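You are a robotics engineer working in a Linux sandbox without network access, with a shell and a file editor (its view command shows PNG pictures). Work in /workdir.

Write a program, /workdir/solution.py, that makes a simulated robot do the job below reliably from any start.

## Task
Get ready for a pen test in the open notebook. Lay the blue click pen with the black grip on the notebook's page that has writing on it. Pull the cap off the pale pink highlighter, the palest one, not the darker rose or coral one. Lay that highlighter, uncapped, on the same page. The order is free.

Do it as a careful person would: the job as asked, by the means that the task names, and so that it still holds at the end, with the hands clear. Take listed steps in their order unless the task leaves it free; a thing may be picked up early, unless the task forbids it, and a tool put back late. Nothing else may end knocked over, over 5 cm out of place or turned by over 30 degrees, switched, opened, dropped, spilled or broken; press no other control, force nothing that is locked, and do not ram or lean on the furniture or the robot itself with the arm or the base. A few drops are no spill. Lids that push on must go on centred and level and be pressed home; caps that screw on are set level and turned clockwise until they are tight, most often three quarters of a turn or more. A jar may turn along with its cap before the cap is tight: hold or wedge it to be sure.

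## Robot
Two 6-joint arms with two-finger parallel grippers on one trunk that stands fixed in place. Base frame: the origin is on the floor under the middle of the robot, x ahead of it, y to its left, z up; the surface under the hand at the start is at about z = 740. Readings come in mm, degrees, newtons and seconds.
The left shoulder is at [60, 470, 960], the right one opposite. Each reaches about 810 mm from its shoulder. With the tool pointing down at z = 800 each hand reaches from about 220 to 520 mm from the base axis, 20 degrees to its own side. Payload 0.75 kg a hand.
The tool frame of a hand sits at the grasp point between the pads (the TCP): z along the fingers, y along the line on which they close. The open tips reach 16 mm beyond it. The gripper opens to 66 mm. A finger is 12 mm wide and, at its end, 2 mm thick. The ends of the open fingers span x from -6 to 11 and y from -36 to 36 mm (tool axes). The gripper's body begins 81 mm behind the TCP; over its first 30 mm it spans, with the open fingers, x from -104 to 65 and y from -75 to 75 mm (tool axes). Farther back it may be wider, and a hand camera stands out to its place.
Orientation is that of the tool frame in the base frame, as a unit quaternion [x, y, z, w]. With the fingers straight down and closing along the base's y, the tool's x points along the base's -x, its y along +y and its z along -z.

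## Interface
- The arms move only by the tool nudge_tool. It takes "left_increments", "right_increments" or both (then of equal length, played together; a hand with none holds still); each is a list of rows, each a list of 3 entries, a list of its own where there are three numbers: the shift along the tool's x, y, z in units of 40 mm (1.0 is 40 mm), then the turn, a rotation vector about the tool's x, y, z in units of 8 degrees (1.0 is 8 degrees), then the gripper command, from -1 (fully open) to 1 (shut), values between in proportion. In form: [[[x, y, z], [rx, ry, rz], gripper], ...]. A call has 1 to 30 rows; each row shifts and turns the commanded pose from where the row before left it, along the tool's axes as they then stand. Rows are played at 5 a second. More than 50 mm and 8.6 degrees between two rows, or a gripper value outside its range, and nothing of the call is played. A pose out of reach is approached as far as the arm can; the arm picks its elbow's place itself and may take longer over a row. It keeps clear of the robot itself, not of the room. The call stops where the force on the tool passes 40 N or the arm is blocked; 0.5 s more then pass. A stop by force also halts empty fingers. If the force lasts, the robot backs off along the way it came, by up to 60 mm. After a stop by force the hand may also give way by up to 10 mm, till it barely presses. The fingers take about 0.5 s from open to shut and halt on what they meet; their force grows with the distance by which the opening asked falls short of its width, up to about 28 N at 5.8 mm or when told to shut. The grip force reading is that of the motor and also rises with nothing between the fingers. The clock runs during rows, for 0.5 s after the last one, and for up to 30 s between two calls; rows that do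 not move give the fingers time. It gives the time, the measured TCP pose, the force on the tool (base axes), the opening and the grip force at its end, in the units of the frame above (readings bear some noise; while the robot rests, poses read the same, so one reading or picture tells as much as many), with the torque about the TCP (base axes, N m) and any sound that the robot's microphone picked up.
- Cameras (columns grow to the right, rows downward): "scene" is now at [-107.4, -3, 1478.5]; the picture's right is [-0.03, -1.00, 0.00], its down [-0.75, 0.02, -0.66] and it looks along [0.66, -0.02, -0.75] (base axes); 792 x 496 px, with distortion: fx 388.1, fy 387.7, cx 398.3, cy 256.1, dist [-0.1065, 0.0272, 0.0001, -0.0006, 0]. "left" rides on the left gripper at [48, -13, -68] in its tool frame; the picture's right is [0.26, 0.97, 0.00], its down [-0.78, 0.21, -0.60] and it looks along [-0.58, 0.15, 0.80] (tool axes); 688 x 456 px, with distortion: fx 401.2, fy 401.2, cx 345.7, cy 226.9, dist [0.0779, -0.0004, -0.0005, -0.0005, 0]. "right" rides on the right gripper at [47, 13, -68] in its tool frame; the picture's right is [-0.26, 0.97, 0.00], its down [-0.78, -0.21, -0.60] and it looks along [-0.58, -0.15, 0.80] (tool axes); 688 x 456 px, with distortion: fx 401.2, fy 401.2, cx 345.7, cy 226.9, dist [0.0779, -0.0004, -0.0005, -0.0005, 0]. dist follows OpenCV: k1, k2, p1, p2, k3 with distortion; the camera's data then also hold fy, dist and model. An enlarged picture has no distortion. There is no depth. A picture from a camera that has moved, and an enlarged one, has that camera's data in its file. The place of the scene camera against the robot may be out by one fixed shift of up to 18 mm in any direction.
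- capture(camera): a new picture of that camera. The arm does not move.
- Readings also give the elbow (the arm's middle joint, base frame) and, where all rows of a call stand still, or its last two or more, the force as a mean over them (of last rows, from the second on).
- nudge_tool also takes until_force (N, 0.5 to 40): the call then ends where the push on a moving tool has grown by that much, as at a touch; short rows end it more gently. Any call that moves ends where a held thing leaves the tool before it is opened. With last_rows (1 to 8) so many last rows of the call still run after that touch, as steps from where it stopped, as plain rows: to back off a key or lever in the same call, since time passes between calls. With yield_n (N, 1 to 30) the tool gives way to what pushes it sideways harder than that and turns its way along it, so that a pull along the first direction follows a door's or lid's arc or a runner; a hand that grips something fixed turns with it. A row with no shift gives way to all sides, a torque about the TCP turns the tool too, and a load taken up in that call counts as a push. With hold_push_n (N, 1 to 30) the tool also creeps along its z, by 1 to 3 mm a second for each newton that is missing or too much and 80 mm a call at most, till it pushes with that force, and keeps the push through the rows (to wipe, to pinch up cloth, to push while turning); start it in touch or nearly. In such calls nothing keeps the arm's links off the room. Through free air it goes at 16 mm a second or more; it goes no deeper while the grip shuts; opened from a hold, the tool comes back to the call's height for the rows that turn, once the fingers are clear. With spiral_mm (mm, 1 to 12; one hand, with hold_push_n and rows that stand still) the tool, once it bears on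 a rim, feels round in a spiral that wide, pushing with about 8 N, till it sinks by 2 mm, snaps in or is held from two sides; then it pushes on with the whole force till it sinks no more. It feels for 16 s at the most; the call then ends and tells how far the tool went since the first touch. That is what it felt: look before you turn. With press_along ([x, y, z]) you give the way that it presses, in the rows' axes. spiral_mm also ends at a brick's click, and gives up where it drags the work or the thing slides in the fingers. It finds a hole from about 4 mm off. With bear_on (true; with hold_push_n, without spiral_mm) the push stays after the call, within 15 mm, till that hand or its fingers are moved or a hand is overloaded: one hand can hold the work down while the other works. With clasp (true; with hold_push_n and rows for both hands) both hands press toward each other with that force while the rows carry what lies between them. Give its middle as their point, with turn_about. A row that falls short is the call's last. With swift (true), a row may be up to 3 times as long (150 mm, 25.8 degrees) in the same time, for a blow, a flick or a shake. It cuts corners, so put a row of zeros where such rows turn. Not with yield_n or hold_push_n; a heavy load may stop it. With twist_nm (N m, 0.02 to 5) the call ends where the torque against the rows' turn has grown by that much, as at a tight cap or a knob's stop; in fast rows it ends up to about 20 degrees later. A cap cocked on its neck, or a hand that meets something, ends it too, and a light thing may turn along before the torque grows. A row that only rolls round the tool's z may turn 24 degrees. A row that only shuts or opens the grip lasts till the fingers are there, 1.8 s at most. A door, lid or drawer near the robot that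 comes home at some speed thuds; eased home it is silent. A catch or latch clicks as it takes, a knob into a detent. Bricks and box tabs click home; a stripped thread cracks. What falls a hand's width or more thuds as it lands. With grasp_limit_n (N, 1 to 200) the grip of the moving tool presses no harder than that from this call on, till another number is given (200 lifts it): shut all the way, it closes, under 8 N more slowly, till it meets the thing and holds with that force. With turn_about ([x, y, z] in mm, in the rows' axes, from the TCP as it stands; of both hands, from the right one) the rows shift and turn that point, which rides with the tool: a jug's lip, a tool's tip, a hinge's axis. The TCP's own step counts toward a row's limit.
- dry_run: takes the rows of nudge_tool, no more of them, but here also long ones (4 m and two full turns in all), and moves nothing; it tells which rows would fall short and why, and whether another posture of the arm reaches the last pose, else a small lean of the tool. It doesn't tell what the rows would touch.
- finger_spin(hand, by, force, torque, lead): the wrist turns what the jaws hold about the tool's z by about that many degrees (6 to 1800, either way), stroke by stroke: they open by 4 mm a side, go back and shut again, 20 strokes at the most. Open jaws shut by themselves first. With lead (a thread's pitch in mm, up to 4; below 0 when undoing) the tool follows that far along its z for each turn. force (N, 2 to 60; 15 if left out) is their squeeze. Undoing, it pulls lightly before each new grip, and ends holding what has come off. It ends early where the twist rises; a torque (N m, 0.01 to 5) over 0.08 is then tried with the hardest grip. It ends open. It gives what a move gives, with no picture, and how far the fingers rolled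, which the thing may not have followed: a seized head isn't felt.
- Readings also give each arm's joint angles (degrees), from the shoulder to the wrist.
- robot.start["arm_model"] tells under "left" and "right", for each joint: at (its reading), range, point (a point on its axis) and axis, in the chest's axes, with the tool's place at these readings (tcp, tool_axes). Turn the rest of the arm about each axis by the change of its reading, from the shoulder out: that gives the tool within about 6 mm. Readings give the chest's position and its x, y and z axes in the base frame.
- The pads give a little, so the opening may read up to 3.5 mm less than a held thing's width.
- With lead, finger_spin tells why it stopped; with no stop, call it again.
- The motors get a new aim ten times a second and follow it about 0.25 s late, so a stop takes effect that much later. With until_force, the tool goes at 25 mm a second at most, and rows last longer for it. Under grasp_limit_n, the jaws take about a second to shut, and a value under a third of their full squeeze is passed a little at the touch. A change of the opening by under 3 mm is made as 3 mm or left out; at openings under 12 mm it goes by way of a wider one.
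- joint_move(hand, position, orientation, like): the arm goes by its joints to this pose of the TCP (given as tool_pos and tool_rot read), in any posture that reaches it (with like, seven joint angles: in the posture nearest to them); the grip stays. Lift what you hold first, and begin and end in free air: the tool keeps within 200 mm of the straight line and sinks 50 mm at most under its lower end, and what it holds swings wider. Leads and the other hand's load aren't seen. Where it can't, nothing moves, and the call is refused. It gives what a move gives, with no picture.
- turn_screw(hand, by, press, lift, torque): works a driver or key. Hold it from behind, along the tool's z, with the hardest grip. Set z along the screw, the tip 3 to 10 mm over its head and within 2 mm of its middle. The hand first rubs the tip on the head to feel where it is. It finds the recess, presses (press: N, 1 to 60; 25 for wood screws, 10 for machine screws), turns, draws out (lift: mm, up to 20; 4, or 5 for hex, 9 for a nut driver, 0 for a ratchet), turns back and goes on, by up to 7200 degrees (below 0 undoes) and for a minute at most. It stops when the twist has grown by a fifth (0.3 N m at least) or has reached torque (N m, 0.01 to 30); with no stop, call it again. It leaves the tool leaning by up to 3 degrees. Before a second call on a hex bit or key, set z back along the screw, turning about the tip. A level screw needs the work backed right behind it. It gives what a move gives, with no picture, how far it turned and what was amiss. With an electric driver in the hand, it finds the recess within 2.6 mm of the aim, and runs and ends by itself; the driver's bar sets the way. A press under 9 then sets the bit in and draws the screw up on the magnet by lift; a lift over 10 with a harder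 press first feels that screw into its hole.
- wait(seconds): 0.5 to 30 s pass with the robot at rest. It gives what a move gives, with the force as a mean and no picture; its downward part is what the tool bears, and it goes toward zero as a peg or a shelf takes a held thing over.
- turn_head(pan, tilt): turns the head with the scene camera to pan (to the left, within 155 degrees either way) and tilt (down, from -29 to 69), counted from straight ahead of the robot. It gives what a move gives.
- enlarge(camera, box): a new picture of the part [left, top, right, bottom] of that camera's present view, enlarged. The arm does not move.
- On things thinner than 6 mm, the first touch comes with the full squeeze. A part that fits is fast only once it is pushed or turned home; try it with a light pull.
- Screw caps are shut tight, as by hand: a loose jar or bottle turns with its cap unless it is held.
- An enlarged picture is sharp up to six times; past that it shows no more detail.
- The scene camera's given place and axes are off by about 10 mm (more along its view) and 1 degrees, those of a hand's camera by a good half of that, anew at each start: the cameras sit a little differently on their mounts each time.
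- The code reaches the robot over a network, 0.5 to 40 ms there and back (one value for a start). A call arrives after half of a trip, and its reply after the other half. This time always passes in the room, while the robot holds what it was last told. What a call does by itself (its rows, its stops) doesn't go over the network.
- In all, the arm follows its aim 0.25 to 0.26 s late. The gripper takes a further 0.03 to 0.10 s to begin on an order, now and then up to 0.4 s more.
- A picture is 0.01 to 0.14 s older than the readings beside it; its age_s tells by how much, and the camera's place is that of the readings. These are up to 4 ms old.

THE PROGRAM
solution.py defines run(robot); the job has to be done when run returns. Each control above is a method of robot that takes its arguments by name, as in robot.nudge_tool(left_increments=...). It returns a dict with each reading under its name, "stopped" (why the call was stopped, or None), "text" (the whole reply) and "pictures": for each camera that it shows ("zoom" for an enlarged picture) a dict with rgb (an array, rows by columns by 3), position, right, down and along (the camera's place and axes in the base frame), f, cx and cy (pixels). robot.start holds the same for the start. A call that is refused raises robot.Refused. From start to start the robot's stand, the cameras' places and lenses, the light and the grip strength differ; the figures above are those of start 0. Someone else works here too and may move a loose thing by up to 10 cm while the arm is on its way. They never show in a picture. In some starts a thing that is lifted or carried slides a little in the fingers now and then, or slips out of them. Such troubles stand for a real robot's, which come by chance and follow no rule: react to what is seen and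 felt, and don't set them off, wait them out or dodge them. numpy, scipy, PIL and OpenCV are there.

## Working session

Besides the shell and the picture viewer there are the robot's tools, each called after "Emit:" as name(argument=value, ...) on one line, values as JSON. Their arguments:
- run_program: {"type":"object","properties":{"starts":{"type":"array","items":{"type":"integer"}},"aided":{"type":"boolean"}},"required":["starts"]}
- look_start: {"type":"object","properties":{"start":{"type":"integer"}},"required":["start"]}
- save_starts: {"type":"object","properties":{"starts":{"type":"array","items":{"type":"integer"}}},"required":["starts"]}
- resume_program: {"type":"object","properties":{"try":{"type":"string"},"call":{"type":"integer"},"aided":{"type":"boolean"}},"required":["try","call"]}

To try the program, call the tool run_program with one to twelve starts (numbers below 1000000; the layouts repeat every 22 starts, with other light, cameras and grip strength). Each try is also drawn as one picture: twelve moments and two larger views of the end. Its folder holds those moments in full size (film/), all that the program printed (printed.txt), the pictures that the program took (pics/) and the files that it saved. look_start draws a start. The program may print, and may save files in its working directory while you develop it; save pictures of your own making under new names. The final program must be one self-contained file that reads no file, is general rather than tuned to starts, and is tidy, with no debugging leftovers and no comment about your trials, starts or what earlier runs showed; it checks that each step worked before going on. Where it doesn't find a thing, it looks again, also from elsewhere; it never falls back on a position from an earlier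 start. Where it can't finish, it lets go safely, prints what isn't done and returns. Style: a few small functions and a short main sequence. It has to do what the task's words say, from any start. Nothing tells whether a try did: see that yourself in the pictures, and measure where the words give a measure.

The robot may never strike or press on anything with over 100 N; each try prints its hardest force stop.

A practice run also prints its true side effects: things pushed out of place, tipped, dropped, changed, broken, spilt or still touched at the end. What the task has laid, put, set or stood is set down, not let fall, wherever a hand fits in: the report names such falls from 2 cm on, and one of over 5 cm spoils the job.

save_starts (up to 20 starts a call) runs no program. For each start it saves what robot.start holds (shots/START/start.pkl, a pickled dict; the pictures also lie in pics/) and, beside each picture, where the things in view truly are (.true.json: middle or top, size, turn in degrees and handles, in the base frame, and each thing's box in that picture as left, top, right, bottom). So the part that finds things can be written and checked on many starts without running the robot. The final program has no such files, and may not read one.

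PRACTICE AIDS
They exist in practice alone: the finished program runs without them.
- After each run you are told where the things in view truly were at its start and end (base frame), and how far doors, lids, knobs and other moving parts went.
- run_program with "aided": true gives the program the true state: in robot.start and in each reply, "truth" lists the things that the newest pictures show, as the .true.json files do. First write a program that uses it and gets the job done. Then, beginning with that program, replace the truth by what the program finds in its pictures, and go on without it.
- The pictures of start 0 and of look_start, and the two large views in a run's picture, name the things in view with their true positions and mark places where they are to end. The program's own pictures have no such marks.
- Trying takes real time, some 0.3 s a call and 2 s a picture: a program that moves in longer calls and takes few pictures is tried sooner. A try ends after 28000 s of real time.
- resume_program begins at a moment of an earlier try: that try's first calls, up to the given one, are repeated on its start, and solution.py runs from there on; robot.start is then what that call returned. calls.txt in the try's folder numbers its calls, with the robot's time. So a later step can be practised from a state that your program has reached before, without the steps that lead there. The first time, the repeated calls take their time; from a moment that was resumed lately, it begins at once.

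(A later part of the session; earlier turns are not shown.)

View /workdir/pics/m0.png

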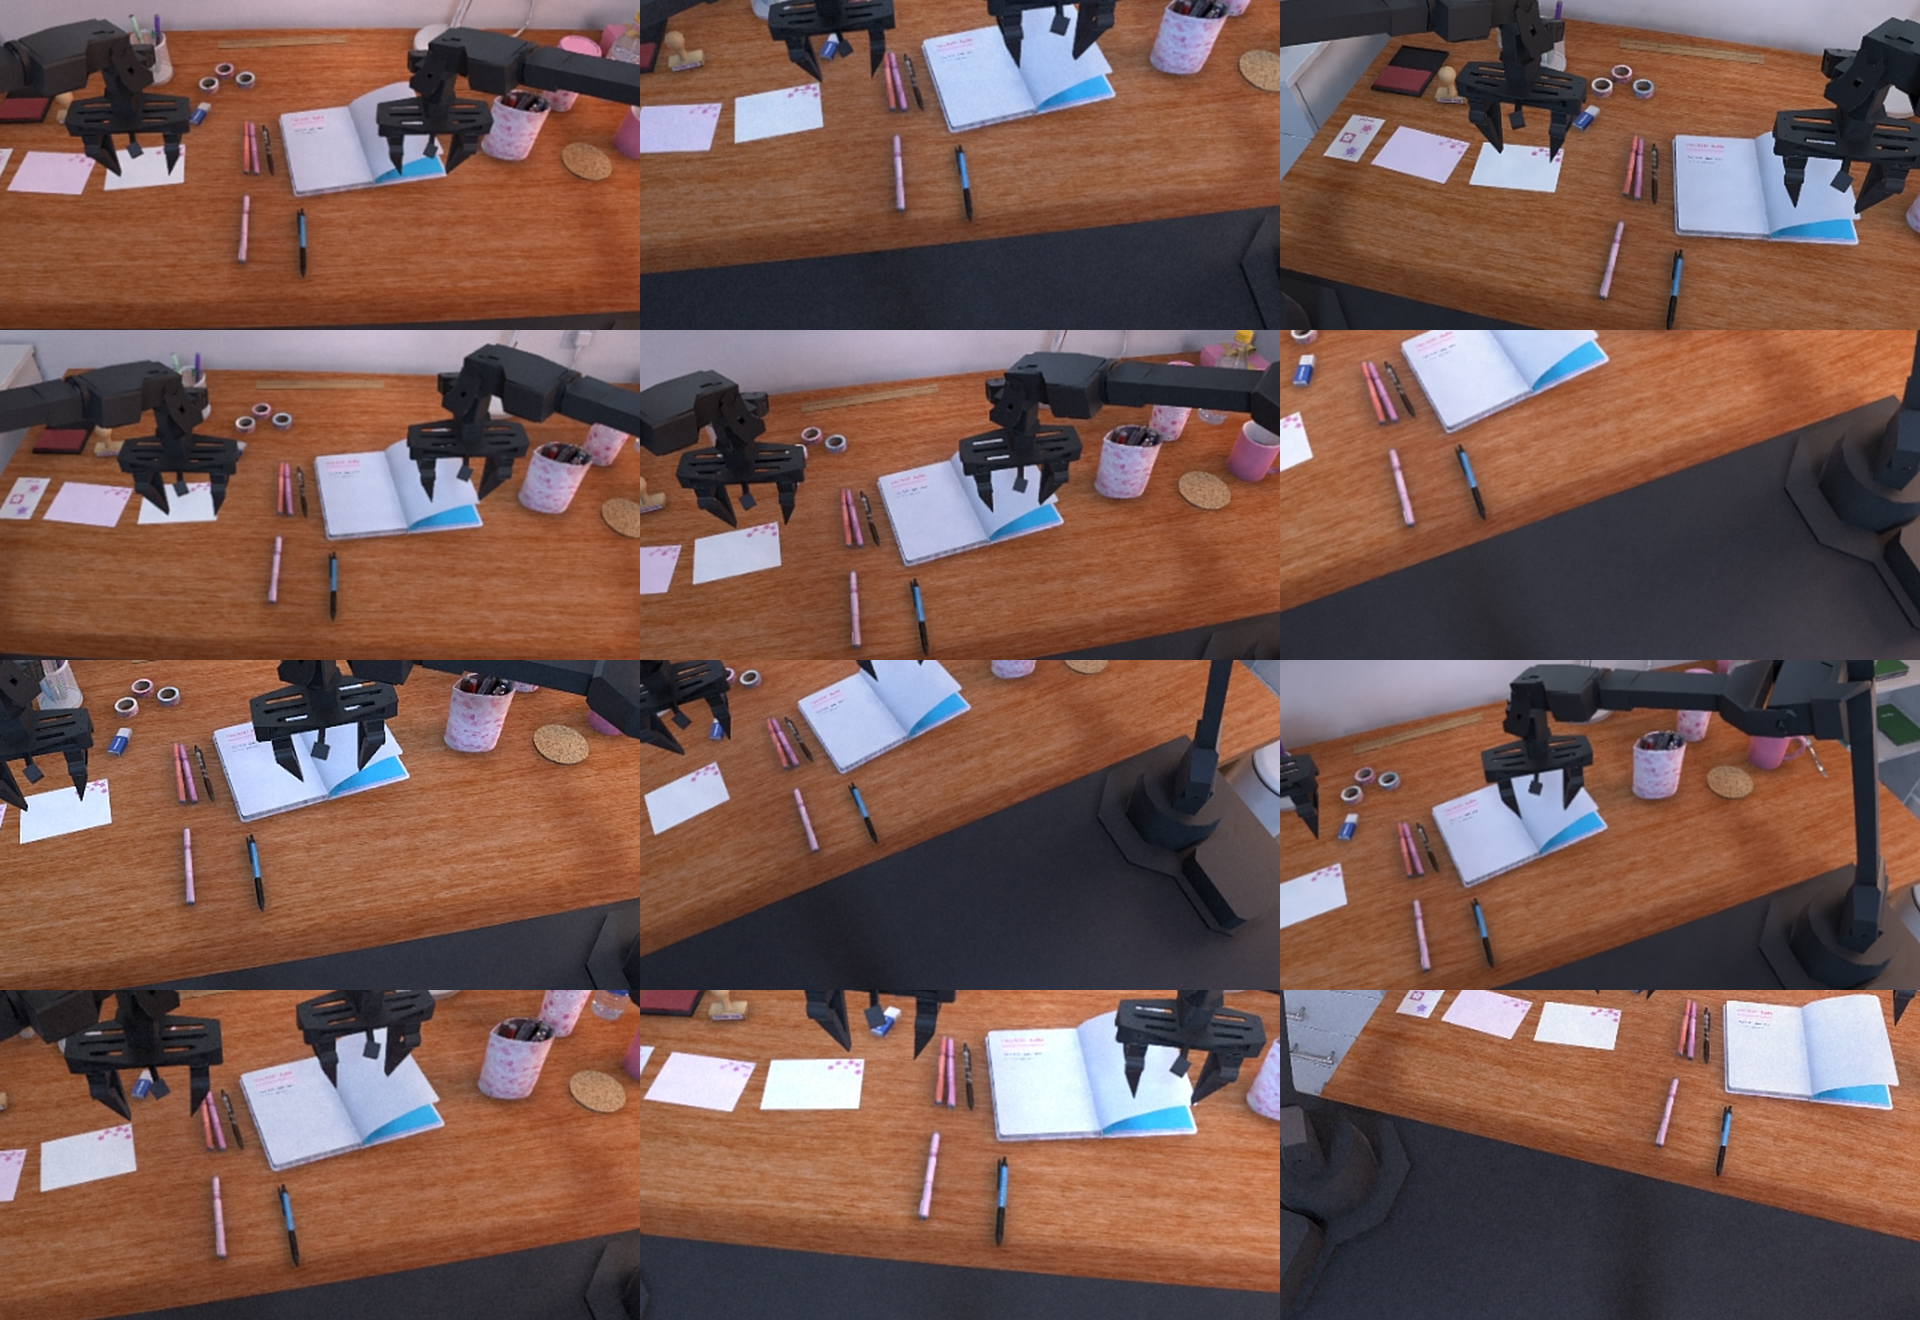

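View /workdir/pics/m1.png

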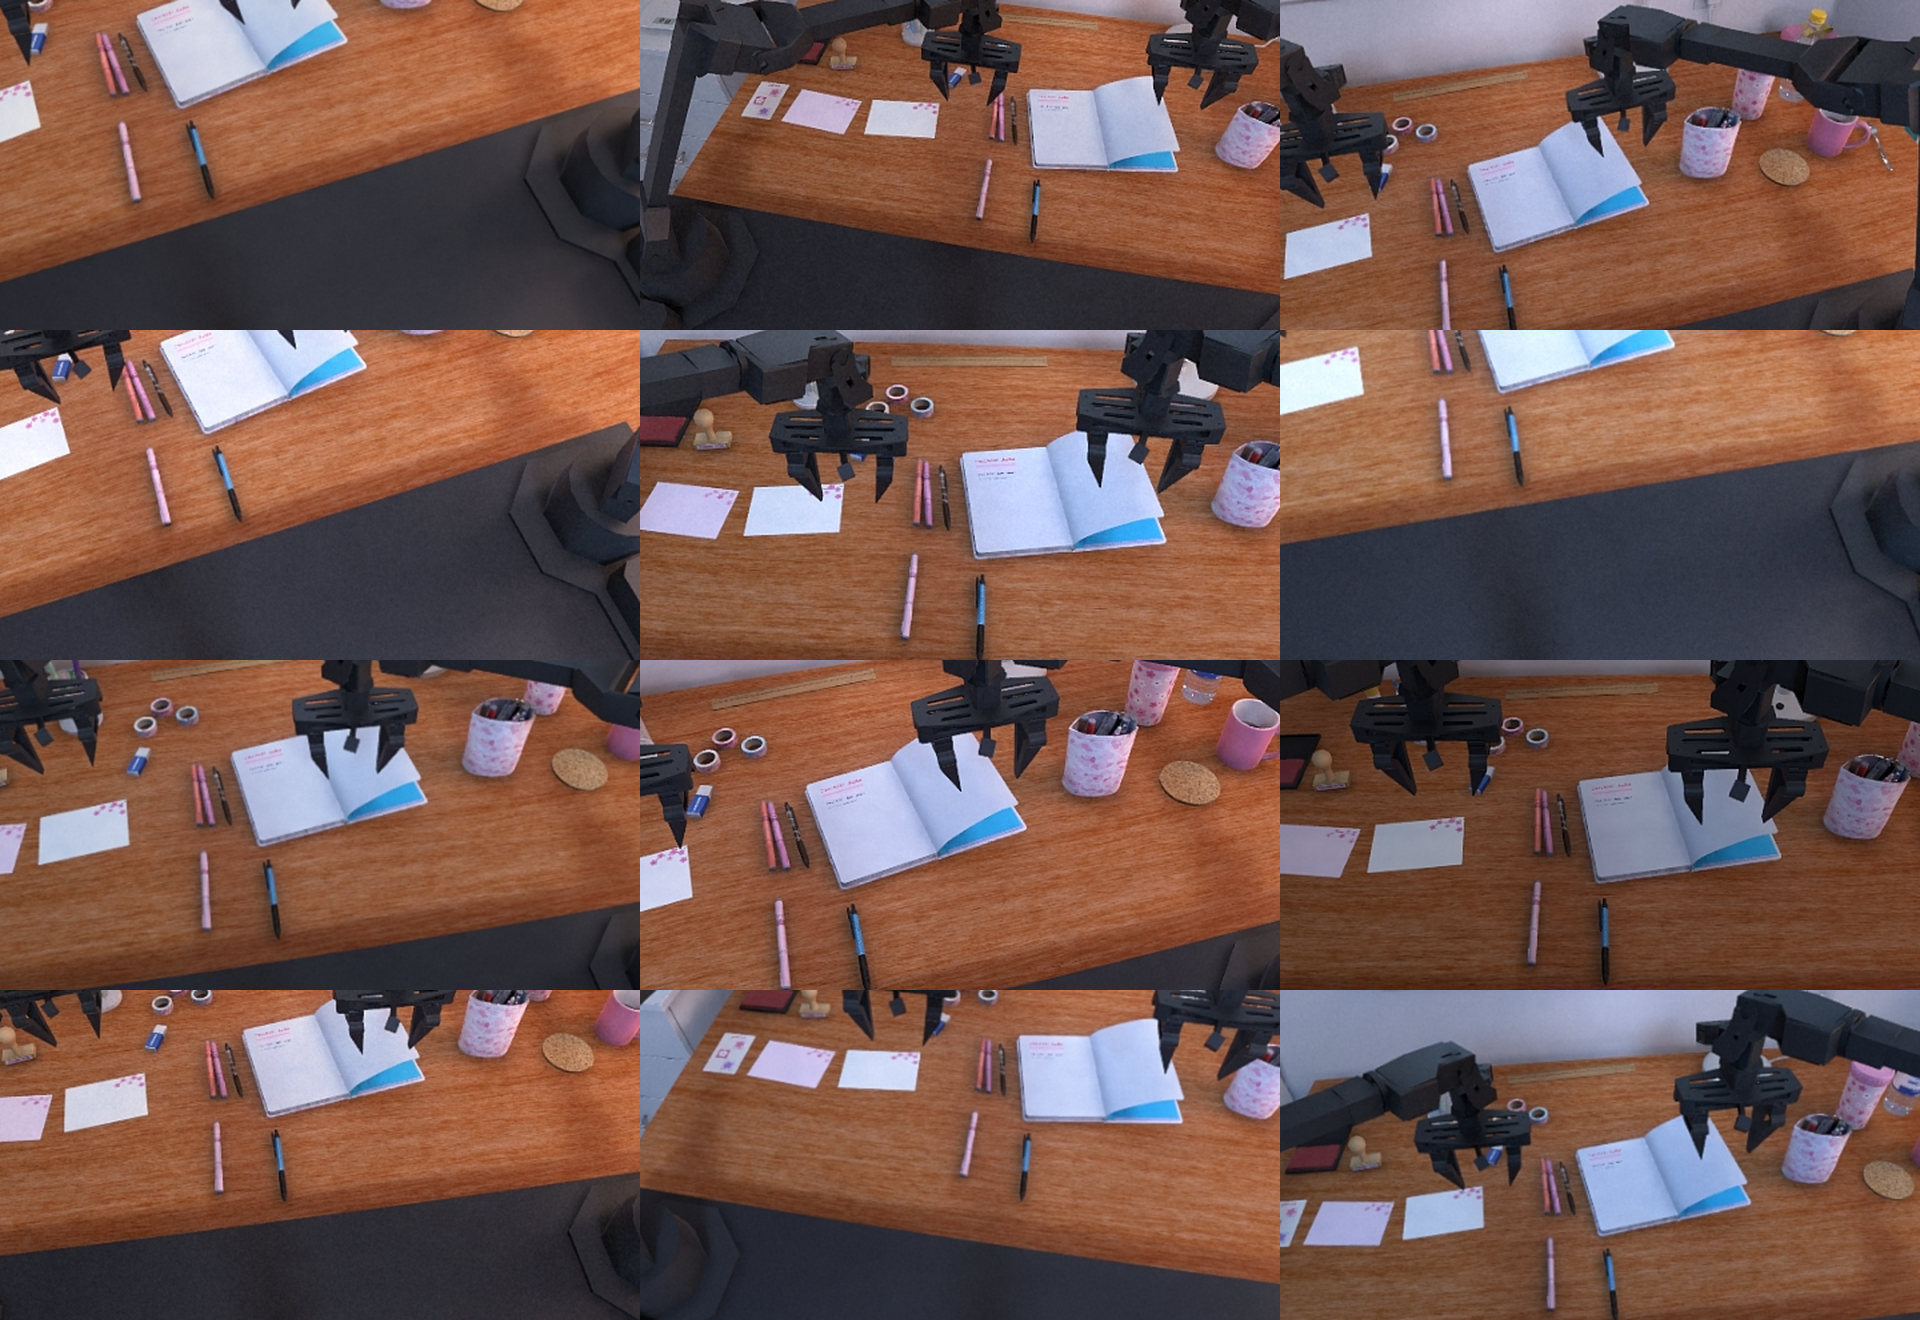

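```bash
cd /workdir; mkdir -p dev; cat > dev/base.py <<'E'
import numpy as np, cv2, pickle
from scipy.spatial.transform import Rotation as Rot
np.set_printoptions(precision=1, suppress=True, linewidth=200)
DOWN = np.array([[-1.,0,0],[0,1,0],[0,0,-1]])
def rz(d): return Rot.from_euler('z', d, degrees=True).as_matrix()
def ry(d): return Rot.from_euler('y', d, degrees=True).as_matrix()
def rx(d): return Rot.from_euler('x', d, degrees=True).as_matrix()
def rv(R): return np.degrees(Rot.from_matrix(R).as_rotvec())
class Bot:
    def __init__(s, robot):
        s.r = robot; s.last = robot.start
        s.cmd = {h: s.pose(h) for h in ('left','right')}
        s.grip = {'left':-1.,'right':-1.}
    def pose(s,h): return np.array(s.last[h+'_tool_pos']), Rot.from_quat(s.last[h+'_tool_rot']).as_matrix()
    def rows(s,h,p,R,n,g):
        p0,R0=s.cmd[h]; d=(np.array(p)-p0)/n; w=Rot.from_matrix(R0.T@R).as_rotvec()/n
        out=[]; Rc=R0
        for i in range(n):
            out.append([(Rc.T@d/40).tolist(), (np.degrees(w)/8).tolist(), g]); Rc=Rc@Rot.from_rotvec(w).as_matrix()
        return out
    def go(s,h,p,R=None,g=None,step=30,still=0,**kw):
        p0,R0=s.cmd[h]; R=R0 if R is None else R
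        if g is not None: s.grip[h]=g
        n=int(max(1,np.ceil(np.linalg.norm(np.array(p)-p0)/step),np.ceil(np.linalg.norm(rv(R0.T@R))/7.5)))
        rows=s.rows(h,p,R,n,s.grip[h])+[[[0,0,0],[0,0,0],s.grip[h]]]*still
        s.last=s.r.nudge_tool(**{h+'_increments':rows},**kw)
        s.cmd[h]=(np.array(p,float),R)
        s.rep(h); return s.last
    def rep(s,h):
        p,R=s.pose(h); pc,Rc=s.cmd[h]
        print(f"t={s.last['time']} {h} cmd {pc} pos {p} err {p-pc} rot {rv(R@Rc.T)} F {s.last[h+'_contact_force']} w {s.last[h+'_grip_width']} gf {s.last[h+'_grip_force']} stop {s.last['stopped']} pics {list(s.last.get('pictures',{}))}")
E
cat dev/base.py > solution.py; cat >> solution.py <<'E'
def run(robot):
    b=Bot(robot)
    r=robot.enlarge(camera='scene',box=[310,255,430,345]); print(r['text']); print({k:v for k,v in r['pictures']['zoom'].items() if k!='rgb'}, r['pictures']['zoom']['rgb'].shape)
    b.go('left',[380,100,860],DOWN); print(b.last['text']); print(b.last.keys())
    b.go('left',[380,100,860],DOWN)
    b.go('left',[380,100,860],DOWN,still=3)
    r=robot.capture(camera='left'); print(r['text']); print(r.get('truth'))
    b.go('left',[380,100,810],DOWN)
    r=robot.capture(camera='left')
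    b.go('left',[380,100,780],DOWN,g=0)
    r=robot.capture(camera='left')
    b.go('left',[380,100,830],DOWN,g=1,still=4)
    r=robot.capture(camera='left')
    b.go('left',[380,250,900],DOWN,g=-1)
    b.go('right',[350,0,820],DOWN)
    r=robot.capture(camera='right')
    r=robot.enlarge(camera='scene',box=[330,170,470,290])
E
```

```text
(no output)
```

Emit:
run_program(starts=[0], aided=true)

```text
start 0: the program ran to its end; ended at 11 s after 15 calls; force stops 0; side effects: none; picture: runs/003_start0/film.png
truly, at the start (base frame, mm): blue wave pen middle [365.0, 1.0, 745.0], turned -90.0 degrees; notebook's left page top [554.0, -50.0, 753.0], turned -81.0 degrees; pale pink highlighter middle [408.0, 100.0, 745.0], turned -90.0 degrees; pale pink highlighter cap middle [351.0, 100.0, 745.0], turned -90.0 degrees; blue wave pen clip middle [409.0, 6.0, 747.0], turned to -0.0 degrees (shut 0.0, open 12.0); blue wave pen button middle [434.0, 0.0, 744.0], slid to -0.0 (shut 0.0, open 5.0); raised right page middle [605.0, -177.0, 786.0], its own corners [[493.0, -133.0, 753.0], [514.0, -258.0, 802.0], [716.0, -227.0, 802.0], [698.0, -101.0, 753.0]], 96% lying open; red felt pen cap middle [577.0, -386.0, 861.0], turned 78.0 degrees; notebook cover middle [606.0, -193.0, 742.0], turned to 180.0 degrees (shut 0.0, open 180.0); brown felt pen cap middle [588.0, -377.0, 861.0], turned -12.0 degrees; coral felt pen cap middle [545.0, 105.0, 746.0], turned -87.0 degrees; white postcard middle [550.0, 300.0, 740.0], turned -84.0 degrees; rose highlighter cap middle [541.0, 86.0, 746.0], turned -83.0 degrees; blossom notebook middle [584.0, -46.0, 747.0], turned -81.0 degrees; pink gel pen button middle [559.0, -422.0, 872.0], slid to -0.0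 (shut 0.0, open 5.0); lilac propelling pencil clip middle [556.0, -424.0, 847.0], turned to -0.0 degrees (shut 0.0, open 12.0)
truly, at the end (base frame, mm): blue wave pen middle [365.0, 1.0, 745.0], turned -90.0 degrees; notebook's left page top [554.0, -50.0, 753.0], turned -81.0 degrees; pale pink highlighter middle [408.0, 100.0, 745.0], turned -90.0 degrees; blue wave pen clip middle [409.0, 6.0, 747.0], turned to -0.0 degrees (shut 0.0, open 12.0); blue wave pen button middle [434.0, 0.0, 744.0], slid to -0.0 (shut 0.0, open 5.0); pale pink highlighter cap middle [351.0, 100.0, 745.0], turned -90.0 degrees; brown gel pen tip middle [521.0, 54.0, 746.0], slid to -0.0 (shut 0.0, open 4.0); rose highlighter cap middle [541.0, 86.0, 746.0], turned -83.0 degrees; coral felt pen cap middle [545.0, 105.0, 746.0], turned -87.0 degrees; white postcard middle [550.0, 300.0, 740.0], turned -84.0 degrees; blossom notebook middle [584.0, -46.0, 747.0], turned -81.0 degrees; brown gel pen middle [580.0, 63.0, 745.0], turned -81.0 degrees; rose highlighter middle [597.0, 93.0, 745.0], turned -83.0 degrees; brown gel pen clip middle [616.0, 65.0, 748.0], turned to -0.0 degrees (shut 0.0, open 12.0); coral felt pen middle [601.0, 108.0, 745.0], turned -87.0 degrees; raised right page middle [605.0, -177.0, 786.0], its own corners [[493.0, -133.0, 753.0], [514.0, -258.0, 802.0], [716.0, -227.0, 802.0], [698.0, -101.0, 753.0]], 96% lying open
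truly, parts that move: blue wave pen clip turns from 0 (shut) to 12 (open) degrees: -0 at the start, -0 to -0 on the way, -0 at the end; blue wave pen button slides from 0 (shut) to 5 (open) mm: -0 at the start, -0 to -0 on the way, -0 at the end; notebook cover turns from 0 (shut) to 180 (open) degrees: 180 at the start, 180 to 180 on the way, 180 at the end; pink gel pen button slides from 0 (shut) to 5 (open) mm: -0 at the start, -0 to -0 on the way, -0 at the end; lilac propelling pencil clip turns from 0 (shut) to 12 (open) degrees: -0 at the start, -0 to -0 on the way, -0 at the end; brown gel pen tip slides from 0 (shut) to 4 (open) mm: -0 at the start, -0 to -0 on the way, -0 at the end; brown gel pen clip turns from 0 (shut) to 12 (open) degrees: -0 at the start, -0 to -0 on the way, -0 at the end; brown gel pen button slides from 0 (shut) to 5 (open) mm: -0 at the start, -0 to -0 on the way, -0 at the end
xis': [-1.0, 0.0, 0.01], 'now': -0.0, 'shut_open': [0.0, 5.0]}, {'name': 'brown gel pen tip', 'centre': [521.0, 54.0, 746.0], 'moves': 'slides', 'axis': [-0.99, -0.16, 0.01], 'now': -0.0, 'shut_open': [0.0, 4.0]}, {'name': 'rose highlighter cap', 'centre': [541.0, 86.0, 746.0], 'size': [11.0, 12.0, 42.0], 'yaw': -83.0, 'tilt': 90, 'foot_top_z': [740.0, 752.0]}, {'name': 'coral felt pen cap', 'centre': [545.0, 105.0, 746.0], 'size': [11.0, 12.0, 42.0], 'yaw': -87.0, 'tilt': 90, 'foot_top_z': [740.0, 752.0]}, {'name': 'brown gel pen', 'centre': [580.0, 63.0, 745.0], 'size': [11.0, 11.0, 129.0], 'yaw': -81.0, 'tilt': 89, 'foot_top_z': [739.0, 751.0]}, {'name': 'rose highlighter', 'centre': [597.0, 93.0, 745.0], 'size': [10.0, 10.0, 125.0], 'yaw': -83.0, 'tilt': 90, 'foot_top_z': [740.0, 751.0]}, {'name': 'coral felt pen', 'centre': [601.0, 108.0, 745.0], 'size':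 [10.0, 10.0, 125.0], 'yaw': -87.0, 'tilt': 90, 'foot_top_z': [740.0, 751.0]}, {'name': 'brown gel pen clip', 'centre': [616.0, 65.0, 748.0], 'moves': 'turns', 'axis': [-0.09, 0.61, 0.79], 'pivot': [636.0, 68.0, 748.0], 'now': -0.0, 'shut_open': [0.0, 12.0]}, {'name': 'raised right page', 'centre': [605.0, -177.0, 786.0], 'corners': [[716.0, -227.0, 802.0], [698.0, -101.0, 753.0], [493.0, -133.0, 753.0], [514.0, -258.0, 802.0]], 'top_z': 803.0, 'own_corners': [[493.0, -133.0, 753.0], [514.0, -258.0, 802.0], [716.0, -227.0, 802.0], [698.0, -101.0, 753.0]], 'lies_open': 0.96}, {'name': 'blossom notebook', 'centre': [584.0, -46.0, 747.0], 'size': [151.0, 213.0, 14.0], 'yaw': -81.0, 'tilt': 0, 'foot_top_z': [740.0, 753.0]}, {'name': 'white postcard', 'centre': [550.0, 300.0, 740.0], 'size': [148.0, 100.0, 0.0], 'yaw': -84.0, 'tilt': 0, 'foot_top_z': [740.0, 740.0]}]
t=4.8 left cmd [380. 100. 810.] pos [382.7  98.2 816.5] err [ 2.7 -1.8  6.5] rot [-0.2 -0.6  0. ] F [4.2, -3.5, 5.4] w 66.0 gf 0.1 stop None pics []
t=5.6 left cmd [380. 100. 780.] pos [383.7  96.8 788. ] err [ 3.7 -3.2  8. ] rot [-0.5 -0.8 -0.1] F [3.2, -3.2, 4.6] w 33.0 gf 0.0 stop None pics []
t=7.4 left cmd [380. 100. 830.] pos [376.9 104.6 811.7] err [ -3.1   4.6 -18.3] rot [1.9 1.3 0. ] F [-2.1, 2.3, -9.2] w 0.0 gf 21.3 stop None pics []
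t=9.2 left cmd [380. 250. 900.] pos [381.3 249.3 893.4] err [ 1.3 -0.7 -6.6] rot [ 0.2  0.6 -0.1] F [13.0, -9.8, -3.8] w 66.0 gf 0.0 stop None pics []
t=11.3 right cmd [350.   0. 820.] pos [351.   -2.1 823.4] err [ 1.  -2.1  3.4] rot [-0.2 -0.1  0. ] F [-12.8, -21.5, -0.5] w 66.0 gf 0.0 stop None pics []
```

```bash
cd /workdir; ls -R runs/003_start0 | head -60; cut -c1-330 runs/003_start0/printed.txt; cat runs/003_start0/calls.txt | cut -c1-200
```

```text
runs/003_start0:
calls.txt
film
film.png
pics
printed.txt
solution.py

runs/003_start0/film:
00_0s.png
01_0s.png
02_6s.png
03_6s.png
04_6s.png
05_6s.png
06_11s.png
07_11s.png
08_11s.png
09_11s.png
10_11s.png
11_11s.png

runs/003_start0/pics:
000_left.json
000_left.png
000_right.json
000_right.png
000_scene.json
000_scene.png
001_zoom.json
001_zoom.png
005_left.json
005_left.png
007_left.json
007_left.png
010_left.json
010_left.png
012_left.json
012_left.png
016_right.json
016_right.png
017_zoom.json
017_zoom.png
5.47 times; it has an f, cx and cy of its own
{'position': array([-107.4,   -3. , 1478.5]), 'right': array([-0., -1.,  0.]), 'down': array([-0.8,  0. , -0.7]), 'along': array([ 0.7, -0. , -0.8]), 'f': 2122.6, 'cx': 552.8, 'cy': 6.0, 'age_s': 0.095} (498, 792, 3)
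t=1.8 left cmd [380. 100. 860.] pos [377.6 104.  861.3] err [-2.4  4.   1.3] rot [ 0.5  0.  -0.1] F [-11.2, 14.1, 1.8] w 66.0 gf 0.2 stop None pics []
time: 1.8
left_tool_pos: [377.6, 104.0, 861.3]
left_tool_rot: [0.001, 1.0, 0.004, 0.0]
left_contact_force: [-11.2, 14.1, 1.8]
left_torque: [0.36, 0.31, -0.05]
left_grip_width: 66.0
left_grip_force: 0.2
left_joint angles: [49.2, 32.4, 0.0, 81.2, -0.3, 66.8, 49.2]
left_elbow: [197.9, 310.0, 1181.0]
right_tool_pos: [377.3, -179.2, 930.7]
right_tool_rot: [-0.001, 1.0, -0.005, -0.004]
right_contact_force: [1.8, 1.7, 1.3]
right_torque: [-0.31, 0.24, 0.02]
right_grip_width: 66.0
right_grip_force: 0.2
right_joint angles: [42.5, 17.9, 0.0, 90.9, 0.0, 72.0, 42.4]
right_elbow: [170.2, -369.0, 1227.0]
left joints allow a turn about the tool's z of: [220.0, -120.0]
chest position: [-0.0, 0.2, 960.0]
chest axes: [[1.0, 0.0, 0.0], [0.0, 1.0, 0.0], [0.0, 0.0, 1.0]]
head pan, tilt: [-1.7, 49.0]
dict_keys(['stopped', 'text', 'time', 'left_tool_pos', 'left_tool_rot', 'left_contact_force', 'left_torque', 'left_grip_width', 'left_grip_force', 'left_joint angles', 'left_elbow', 'right_tool_pos', 'right_tool_rot', 'right_contact_force', 'right_torque', 'right_grip_width', 'right_grip_force', 'right_joint angles', 'right_elbo
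t=2.5 left cmd [380. 100. 860.] pos [378.1 103.2 861.1] err [-1.9  3.2  1.1] rot [0.3 0.  0. ] F [-13.0, 14.6, 1.4] w 66.0 gf 0.0 stop None pics []
t=3.9 left cmd [380. 100. 860.] pos [378.1 103.2 861.1] err [-1.9  3.2  1.1] rot [0.3 0.  0. ] F [-12.0, 13.8, 1.8] w 66.0 gf 0.1 stop None pics []
taken
[{'name': 'blue wave pen', 'centre': [365.0, 1.0, 745.0], 'size': [12.0, 10.0, 128.0], 'yaw': -90.0, 'tilt': 89, 'foot_top_z': [739.0, 751.0]}, {'name': "notebook's left page", 'top': [554.0, -50.0, 753.0], 'size': [120.0, 130.0], 'yaw': -81.0}, {'name': 'pale pink highlighter', 'centre': [408.0, 100.0, 745.0], 'size': [10.0, 10
t=4.8 left cmd [380. 100. 810.] pos [382.7  98.2 816.5] err [ 2.7 -1.8  6.5] rot [-0.2 -0.6  0. ] F [4.2, -3.5, 5.4] w 66.0 gf 0.1 stop None pics []
t=5.6 left cmd [380. 100. 780.] pos [383.7  96.8 788. ] err [ 3.7 -3.2  8. ] rot [-0.5 -0.8 -0.1] F [3.2, -3.2, 4.6] w 33.0 gf 0.0 stop None pics []
t=7.4 left cmd [380. 100. 830.] pos [376.9 104.6 811.7] err [ -3.1   4.6 -18.3] rot [1.9 1.3 0. ] F [-2.1, 2.3, -9.2] w 0.0 gf 21.3 stop None pics []
t=9.2 left cmd [380. 250. 900.] pos [381.3 249.3 893.4] err [ 1.3 -0.7 -6.6] rot [ 0.2  0.6 -0.1] F [13.0, -9.8, -3.8] w 66.0 gf 0.0 stop None pics []
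t=11.3 right cmd [350.   0. 820.] pos [351.   -2.1 823.4] err [ 1.  -2.1  3.4] rot [-0.2 -0.1  0. ] F [-12.8, -21.5, -0.5] w 66.0 gf 0.0 stop None pics []
1 0.1 s enlarge
2 1.8 s nudge_tool
3 2.5 s nudge_tool
4 3.9 s nudge_tool
5 3.9 s capture
6 4.8 s nudge_tool
7 4.9 s capture
8 5.6 s nudge_tool
9 5.6 s capture
10 7.4 s nudge_tool
11 7.4 s capture
12 9.2 s nudge_tool
13 11.3 s nudge_tool
14 11.3 s capture
15 11.3 s enlarge
```

View /workdir/runs/003_start0/film.png

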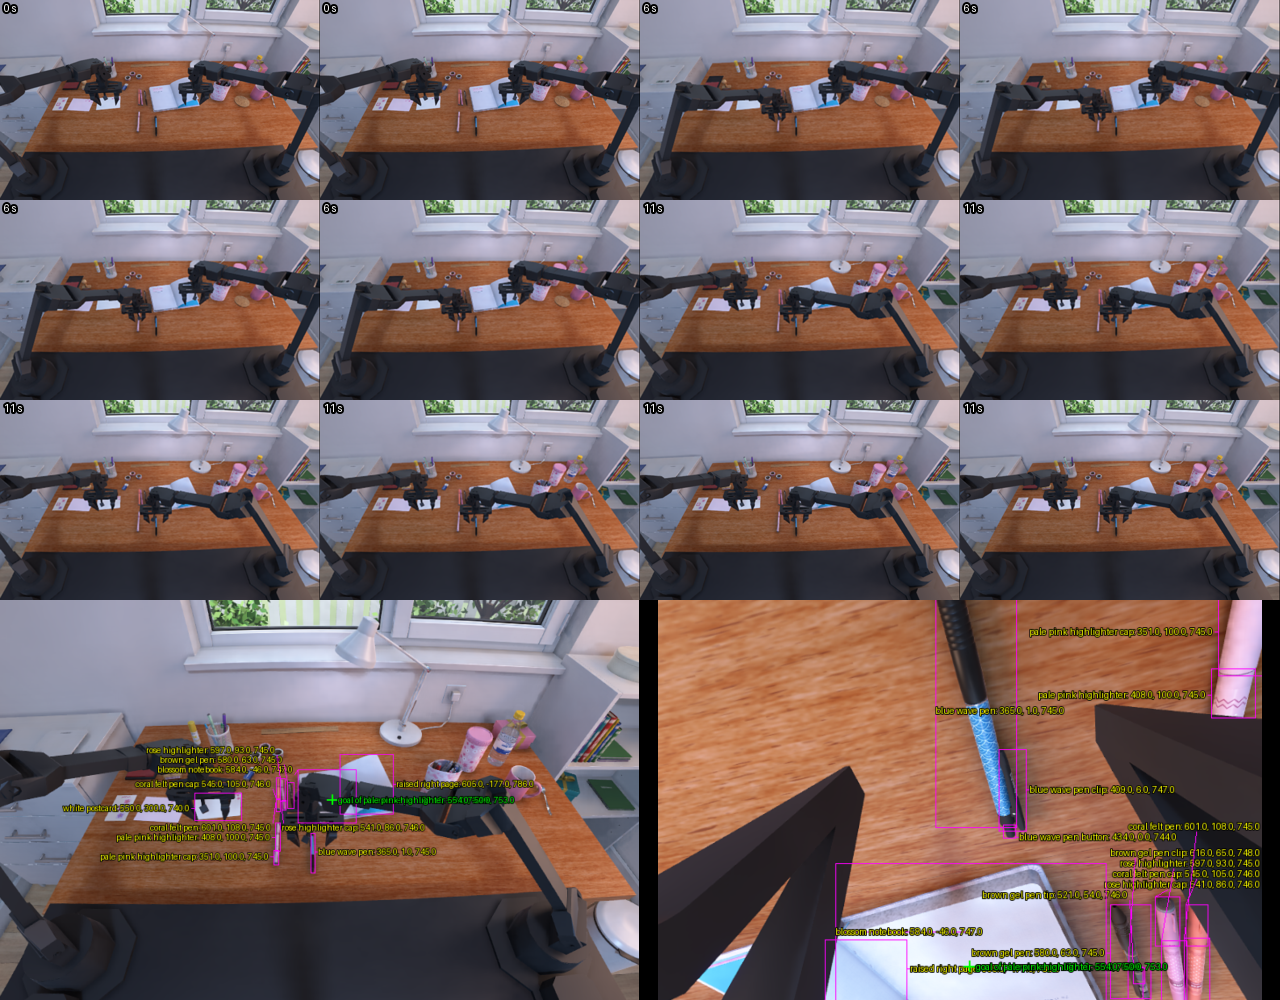

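```bash
cd /workdir; cat > dev/mont.py <<'E'
import sys
from PIL import Image, ImageDraw
# usage: mont.py out cols width files...
out,cols,w=sys.argv[1],int(sys.argv[2]),int(sys.argv[3]); fs=sys.argv[4:]
ims=[Image.open(f).convert('RGB') for f in fs]
ims=[im.resize((w,int(im.height*w/im.width)),Image.LANCZOS) for im in ims]
h=max(i.height for i in ims); rows=(len(ims)+cols-1)//cols
W=Image.new('RGB',(cols*w,rows*h))
for k,(im,f) in enumerate(zip(ims,fs)):
    ImageDraw.Draw(im).text((3,3),'/'.join(f.split('/')[-3:]).replace('/pics',''),fill=(255,255,0))
    W.paste(im,((k%cols)*w,(k//cols)*h))
W.save(out)
E
cd runs/003_start0/pics; python3 /workdir/dev/mont.py /workdir/pics/a.png 2 688 001_zoom.png 017_zoom.png 005_left.png 007_left.png 010_left.png 012_left.png
```

```text
(no output)
```

View /workdir/pics/a.png

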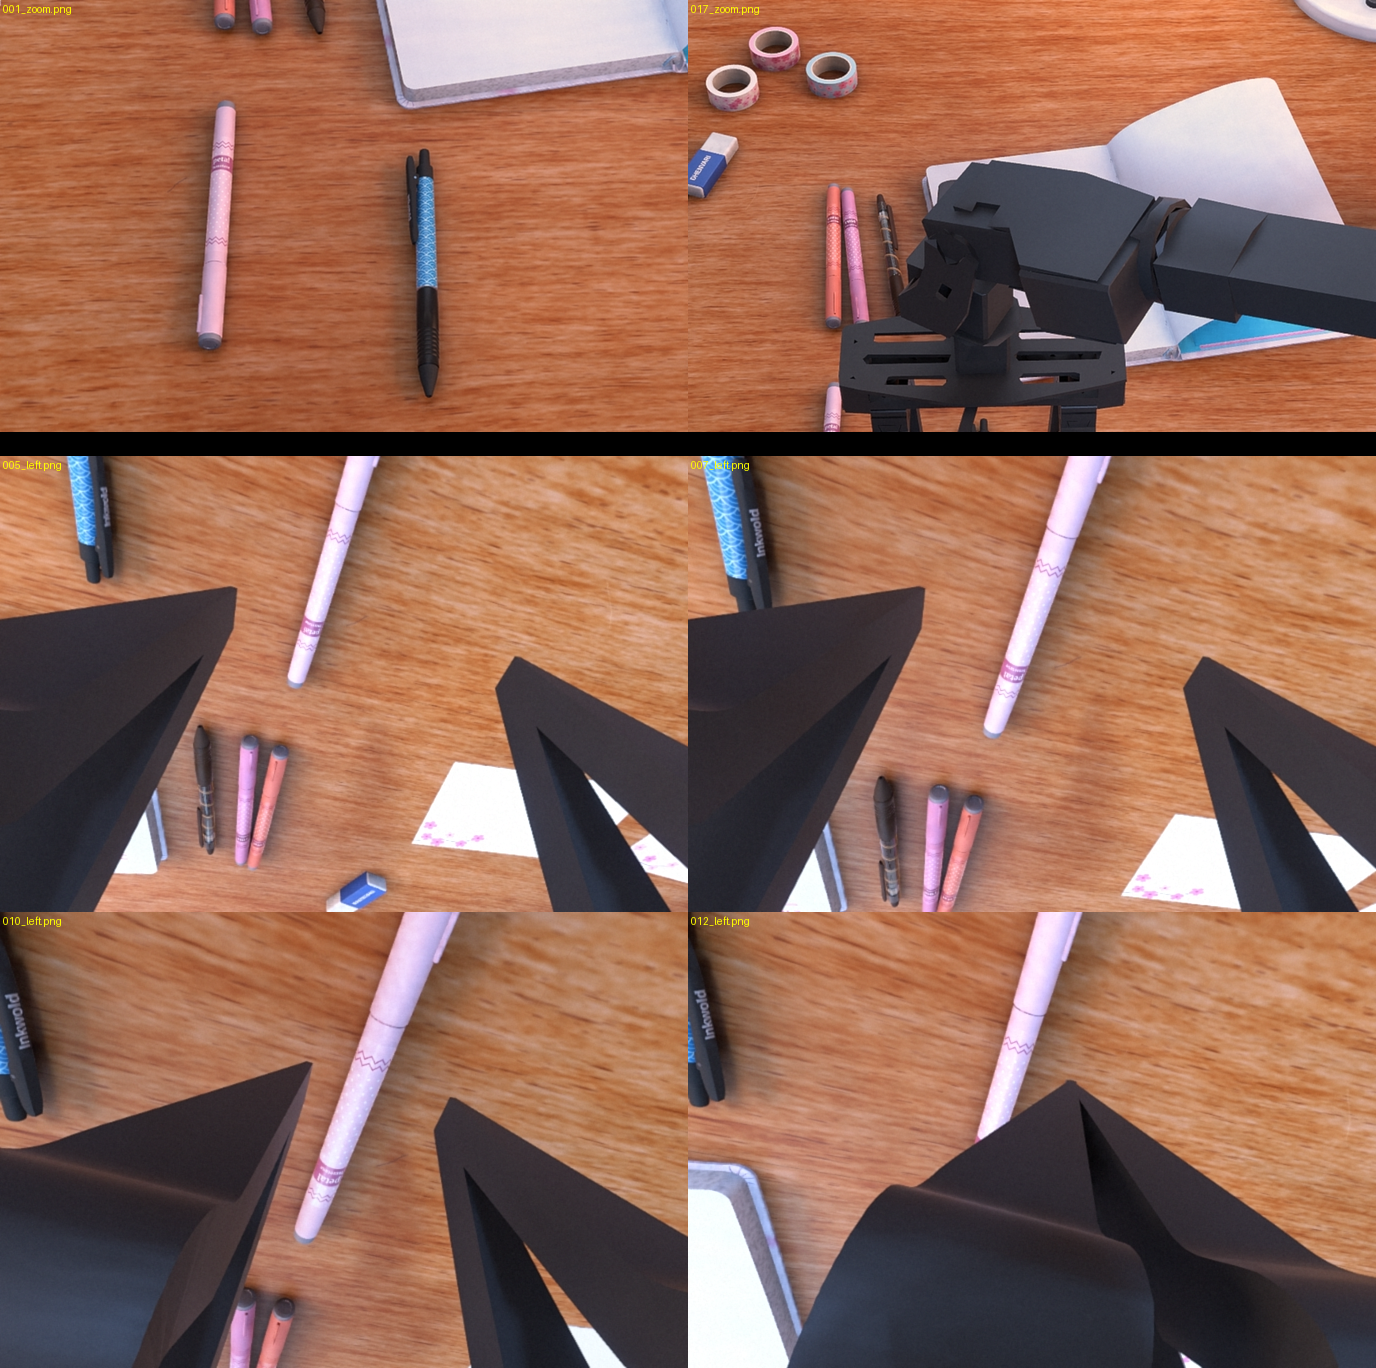

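```bash
cd /workdir; cat >> dev/base.py <<'E'
def tool(az, pitch, flip=False, roll=0):
    R = rz(az) @ rx(roll) @ ry(-pitch) @ DOWN
    return R @ rz(180) if flip else R
E
cat dev/base.py > solution.py; cat >> solution.py <<'E'
def run(robot):
    b=Bot(robot)
    robot.turn_head(pan=0,tilt=50)
    b.go('left',[350,60,900],tool(-90,0,roll=-45))
    robot.enlarge(camera='scene',box=[250,110,490,320])
    b.go('left',[350,60,900],tool(-90,0,roll=45))
    robot.enlarge(camera='scene',box=[250,110,490,320])
    b.go('left',[350,45,800],tool(-90,30),g=0.6)
    b.go('right',[350,-140,800],tool(90,30),g=0.3)
    robot.enlarge(camera='scene',box=[280,180,520,340])
    robot.capture(camera='left'); robot.capture(camera='right')
    for pl in (20,25,30,35,40):
      for pr in (25,30,35,40):
        L=b.rows('left',[350,45,800],tool(-90,pl),1,0.6)+[[[0,0,0],[0,0,0],0.6]]*24
        R=b.rows('right',[350,-100,800],tool(90,pr),1,0.3)
        d=tool(90,pr).T@np.array([0,5,0])/40
        R+=[[d.tolist(),[0,0,0],0.3]]*24
        r=robot.dry_run(left_increments=L,right_increments=R)
        print(pl,pr,r['text'][:400])
    print(r.keys())
E
```

```text
(no output)
```

Emit:
run_program(starts=[0])

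```text
start 0: the program ran to its end; ended at 14 s after 30 calls; force stops 0; side effects: none; picture: runs/004_start0/film.png
truly, at the start (base frame, mm): blue wave pen middle [365.0, 1.0, 745.0], turned -90.0 degrees; notebook's left page top [554.0, -50.0, 753.0], turned -81.0 degrees; pale pink highlighter middle [408.0, 100.0, 745.0], turned -90.0 degrees; pale pink highlighter cap middle [351.0, 100.0, 745.0], turned -90.0 degrees; blue wave pen clip middle [409.0, 6.0, 747.0], turned to -0.0 degrees (shut 0.0, open 12.0); blue wave pen button middle [434.0, 0.0, 744.0], slid to -0.0 (shut 0.0, open 5.0); raised right page middle [605.0, -177.0, 786.0], its own corners [[493.0, -133.0, 753.0], [514.0, -258.0, 802.0], [716.0, -227.0, 802.0], [698.0, -101.0, 753.0]], 96% lying open; red felt pen cap middle [577.0, -386.0, 861.0], turned 78.0 degrees; notebook cover middle [606.0, -193.0, 742.0], turned to 180.0 degrees (shut 0.0, open 180.0); brown felt pen cap middle [588.0, -377.0, 861.0], turned -12.0 degrees; coral felt pen cap middle [545.0, 105.0, 746.0], turned -87.0 degrees; white postcard middle [550.0, 300.0, 740.0], turned -84.0 degrees; rose highlighter cap middle [541.0, 86.0, 746.0], turned -83.0 degrees; blossom notebook middle [584.0, -46.0, 747.0], turned -81.0 degrees; pink gel pen button middle [559.0, -422.0, 872.0], slid to -0.0 (shut 0.0, open 5.0); lilac propelling pencil clip middle [556.0, -424.0, 847.0], turned to -0.0 degrees (shut 0.0, open 12.0)
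truly, at the end (base frame, mm): blue wave pen middle [365.0, 1.0, 745.0], turned -90.0 degrees; notebook's left page top [554.0, -50.0, 753.0], turned -81.0 degrees; pale pink highlighter middle [408.0, 100.0, 745.0], turned -90.0 degrees; pale pink highlighter cap middle [351.0, 100.0, 745.0], turned -90.0 degrees; blue wave pen clip middle [409.0, 6.0, 747.0], turned to -0.0 degrees (shut 0.0, open 12.0); blue wave pen button middle [434.0, 0.0, 744.0], slid to -0.0 (shut 0.0, open 5.0); brown gel pen tip middle [521.0, 54.0, 746.0], slid to -0.0 (shut 0.0, open 4.0); rose highlighter cap middle [541.0, 86.0, 746.0], turned -83.0 degrees; coral felt pen cap middle [545.0, 105.0, 746.0], turned -87.0 degrees; brown gel pen middle [580.0, 63.0, 745.0], turned -81.0 degrees; blossom notebook middle [584.0, -46.0, 747.0], turned -81.0 degrees; raised right page middle [605.0, -177.0, 786.0], its own corners [[493.0, -133.0, 753.0], [514.0, -258.0, 802.0], [716.0, -227.0, 802.0], [698.0, -101.0, 753.0]], 96% lying open; rose highlighter middle [597.0, 93.0, 745.0], turned -83.0 degrees; notebook cover middle [606.0, -193.0, 742.0], turned to 180.0 degrees (shut 0.0, open 180.0); coral felt pen middle [601.0, 108.0, 745.0], turned -87.0 degrees; brown gel pen clip middle [616.0, 65.0, 748.0], turned to -0.0 degrees (shut 0.0, open 12.0)
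truly, parts that move: blue wave pen clip turns from 0 (shut) to 12 (open) degrees: -0 at the start, -0 to -0 on the way, -0 at the end; blue wave pen button slides from 0 (shut) to 5 (open) mm: -0 at the start, -0 to -0 on the way, -0 at the end; notebook cover turns from 0 (shut) to 180 (open) degrees: 180 at the start, 180 to 180 on the way, 180 at the end; pink gel pen button slides from 0 (shut) to 5 (open) mm: -0 at the start, -0 to -0 on the way, -0 at the end; lilac propelling pencil clip turns from 0 (shut) to 12 (open) degrees: -0 at the start, -0 to -0 on the way, -0 at the end; brown gel pen tip slides from 0 (shut) to 4 (open) mm: -0 at the start, -0 to -0 on the way, -0 at the end; brown gel pen clip turns from 0 (shut) to 12 (open) degrees: -0 at the start, -0 to -0 on the way, -0 at the end
t=4.5 left cmd [350.  60. 900.] pos [352.2  60.  901.3] err [2.2 0.  1.3] rot [ 0.2 -0.4  0.3] F [-22.8, 21.0, 0.2] w 66.0 gf 0.1 stop None pics []
t=7.7 left cmd [350.  60. 900.] pos [352.   62.4 890. ] err [  2.    2.4 -10. ] rot [1.6 0.4 0.3] F [5.6, -17.2, -3.2] w 66.0 gf 0.1 stop None pics []
t=10.0 left cmd [350.  45. 800.] pos [349.3  47.  803.2] err [-0.7  2.   3.2] rot [ 0.3 -0.6 -0.1] F [-12.9, 11.4, 4.9] w 12.9 gf 0.1 stop None pics []
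t=13.1 right cmd [ 350. -140.  800.] pos [ 352.4 -137.   807.6] err [2.4 3.  7.6] rot [ 0.3 -0.9 -0.2] F [-3.8, -1.2, 4.8] w 23.8 gf 0.1 stop None pics []
20 25 right hand would fall short: row 21, 22, 23, 24, 25 (row 21: the arm would meet the other arm; short by 4.0 mm and 0.0 degrees; another posture of the arm reaches the last pose)
20 30 right hand would fall short: row 24, 25 (row 24: the arm would meet the other arm; short by 6.0 mm and 0.0 degrees; another posture of the arm reaches the last pose)
20 35 every row is in reach
20 40 every row is in reach
25 25 right hand would fall short: row 24, 25 (row 24: the arm would meet the other arm; short by 6.0 mm and 0.0 degrees; another posture of the arm reaches the last pose)
25 30 every row is in reach
25 35 every row is in reach
25 40 every row is in reach
30 25 every row is in reach
30 30 every row is in reach
30 35 every row is in reach
30 40 every row is in reach
35 25 every row is in reach
35 30 every row is in reach
35 35 every row is in reach
35 40 every row is in reach
40 25 every row is in reach
40 30 every row is in reach
40 35 every row is in reach
40 40 every row is in reach
dict_keys(['stopped', 'text', 'every row is in reach', 'pictures'])
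```

```bash
cd /workdir/runs/004_start0/pics; ls *.png; python3 /workdir/dev/mont.py /workdir/pics/a.png 2 688 $(ls *zoom.png) $(ls *left.png | tail -1) $(ls *right.png | tail -1)
```

```text
000_left.png
000_right.png
000_scene.png
003_zoom.png
006_zoom.png
010_zoom.png
011_left.png
012_right.png
```

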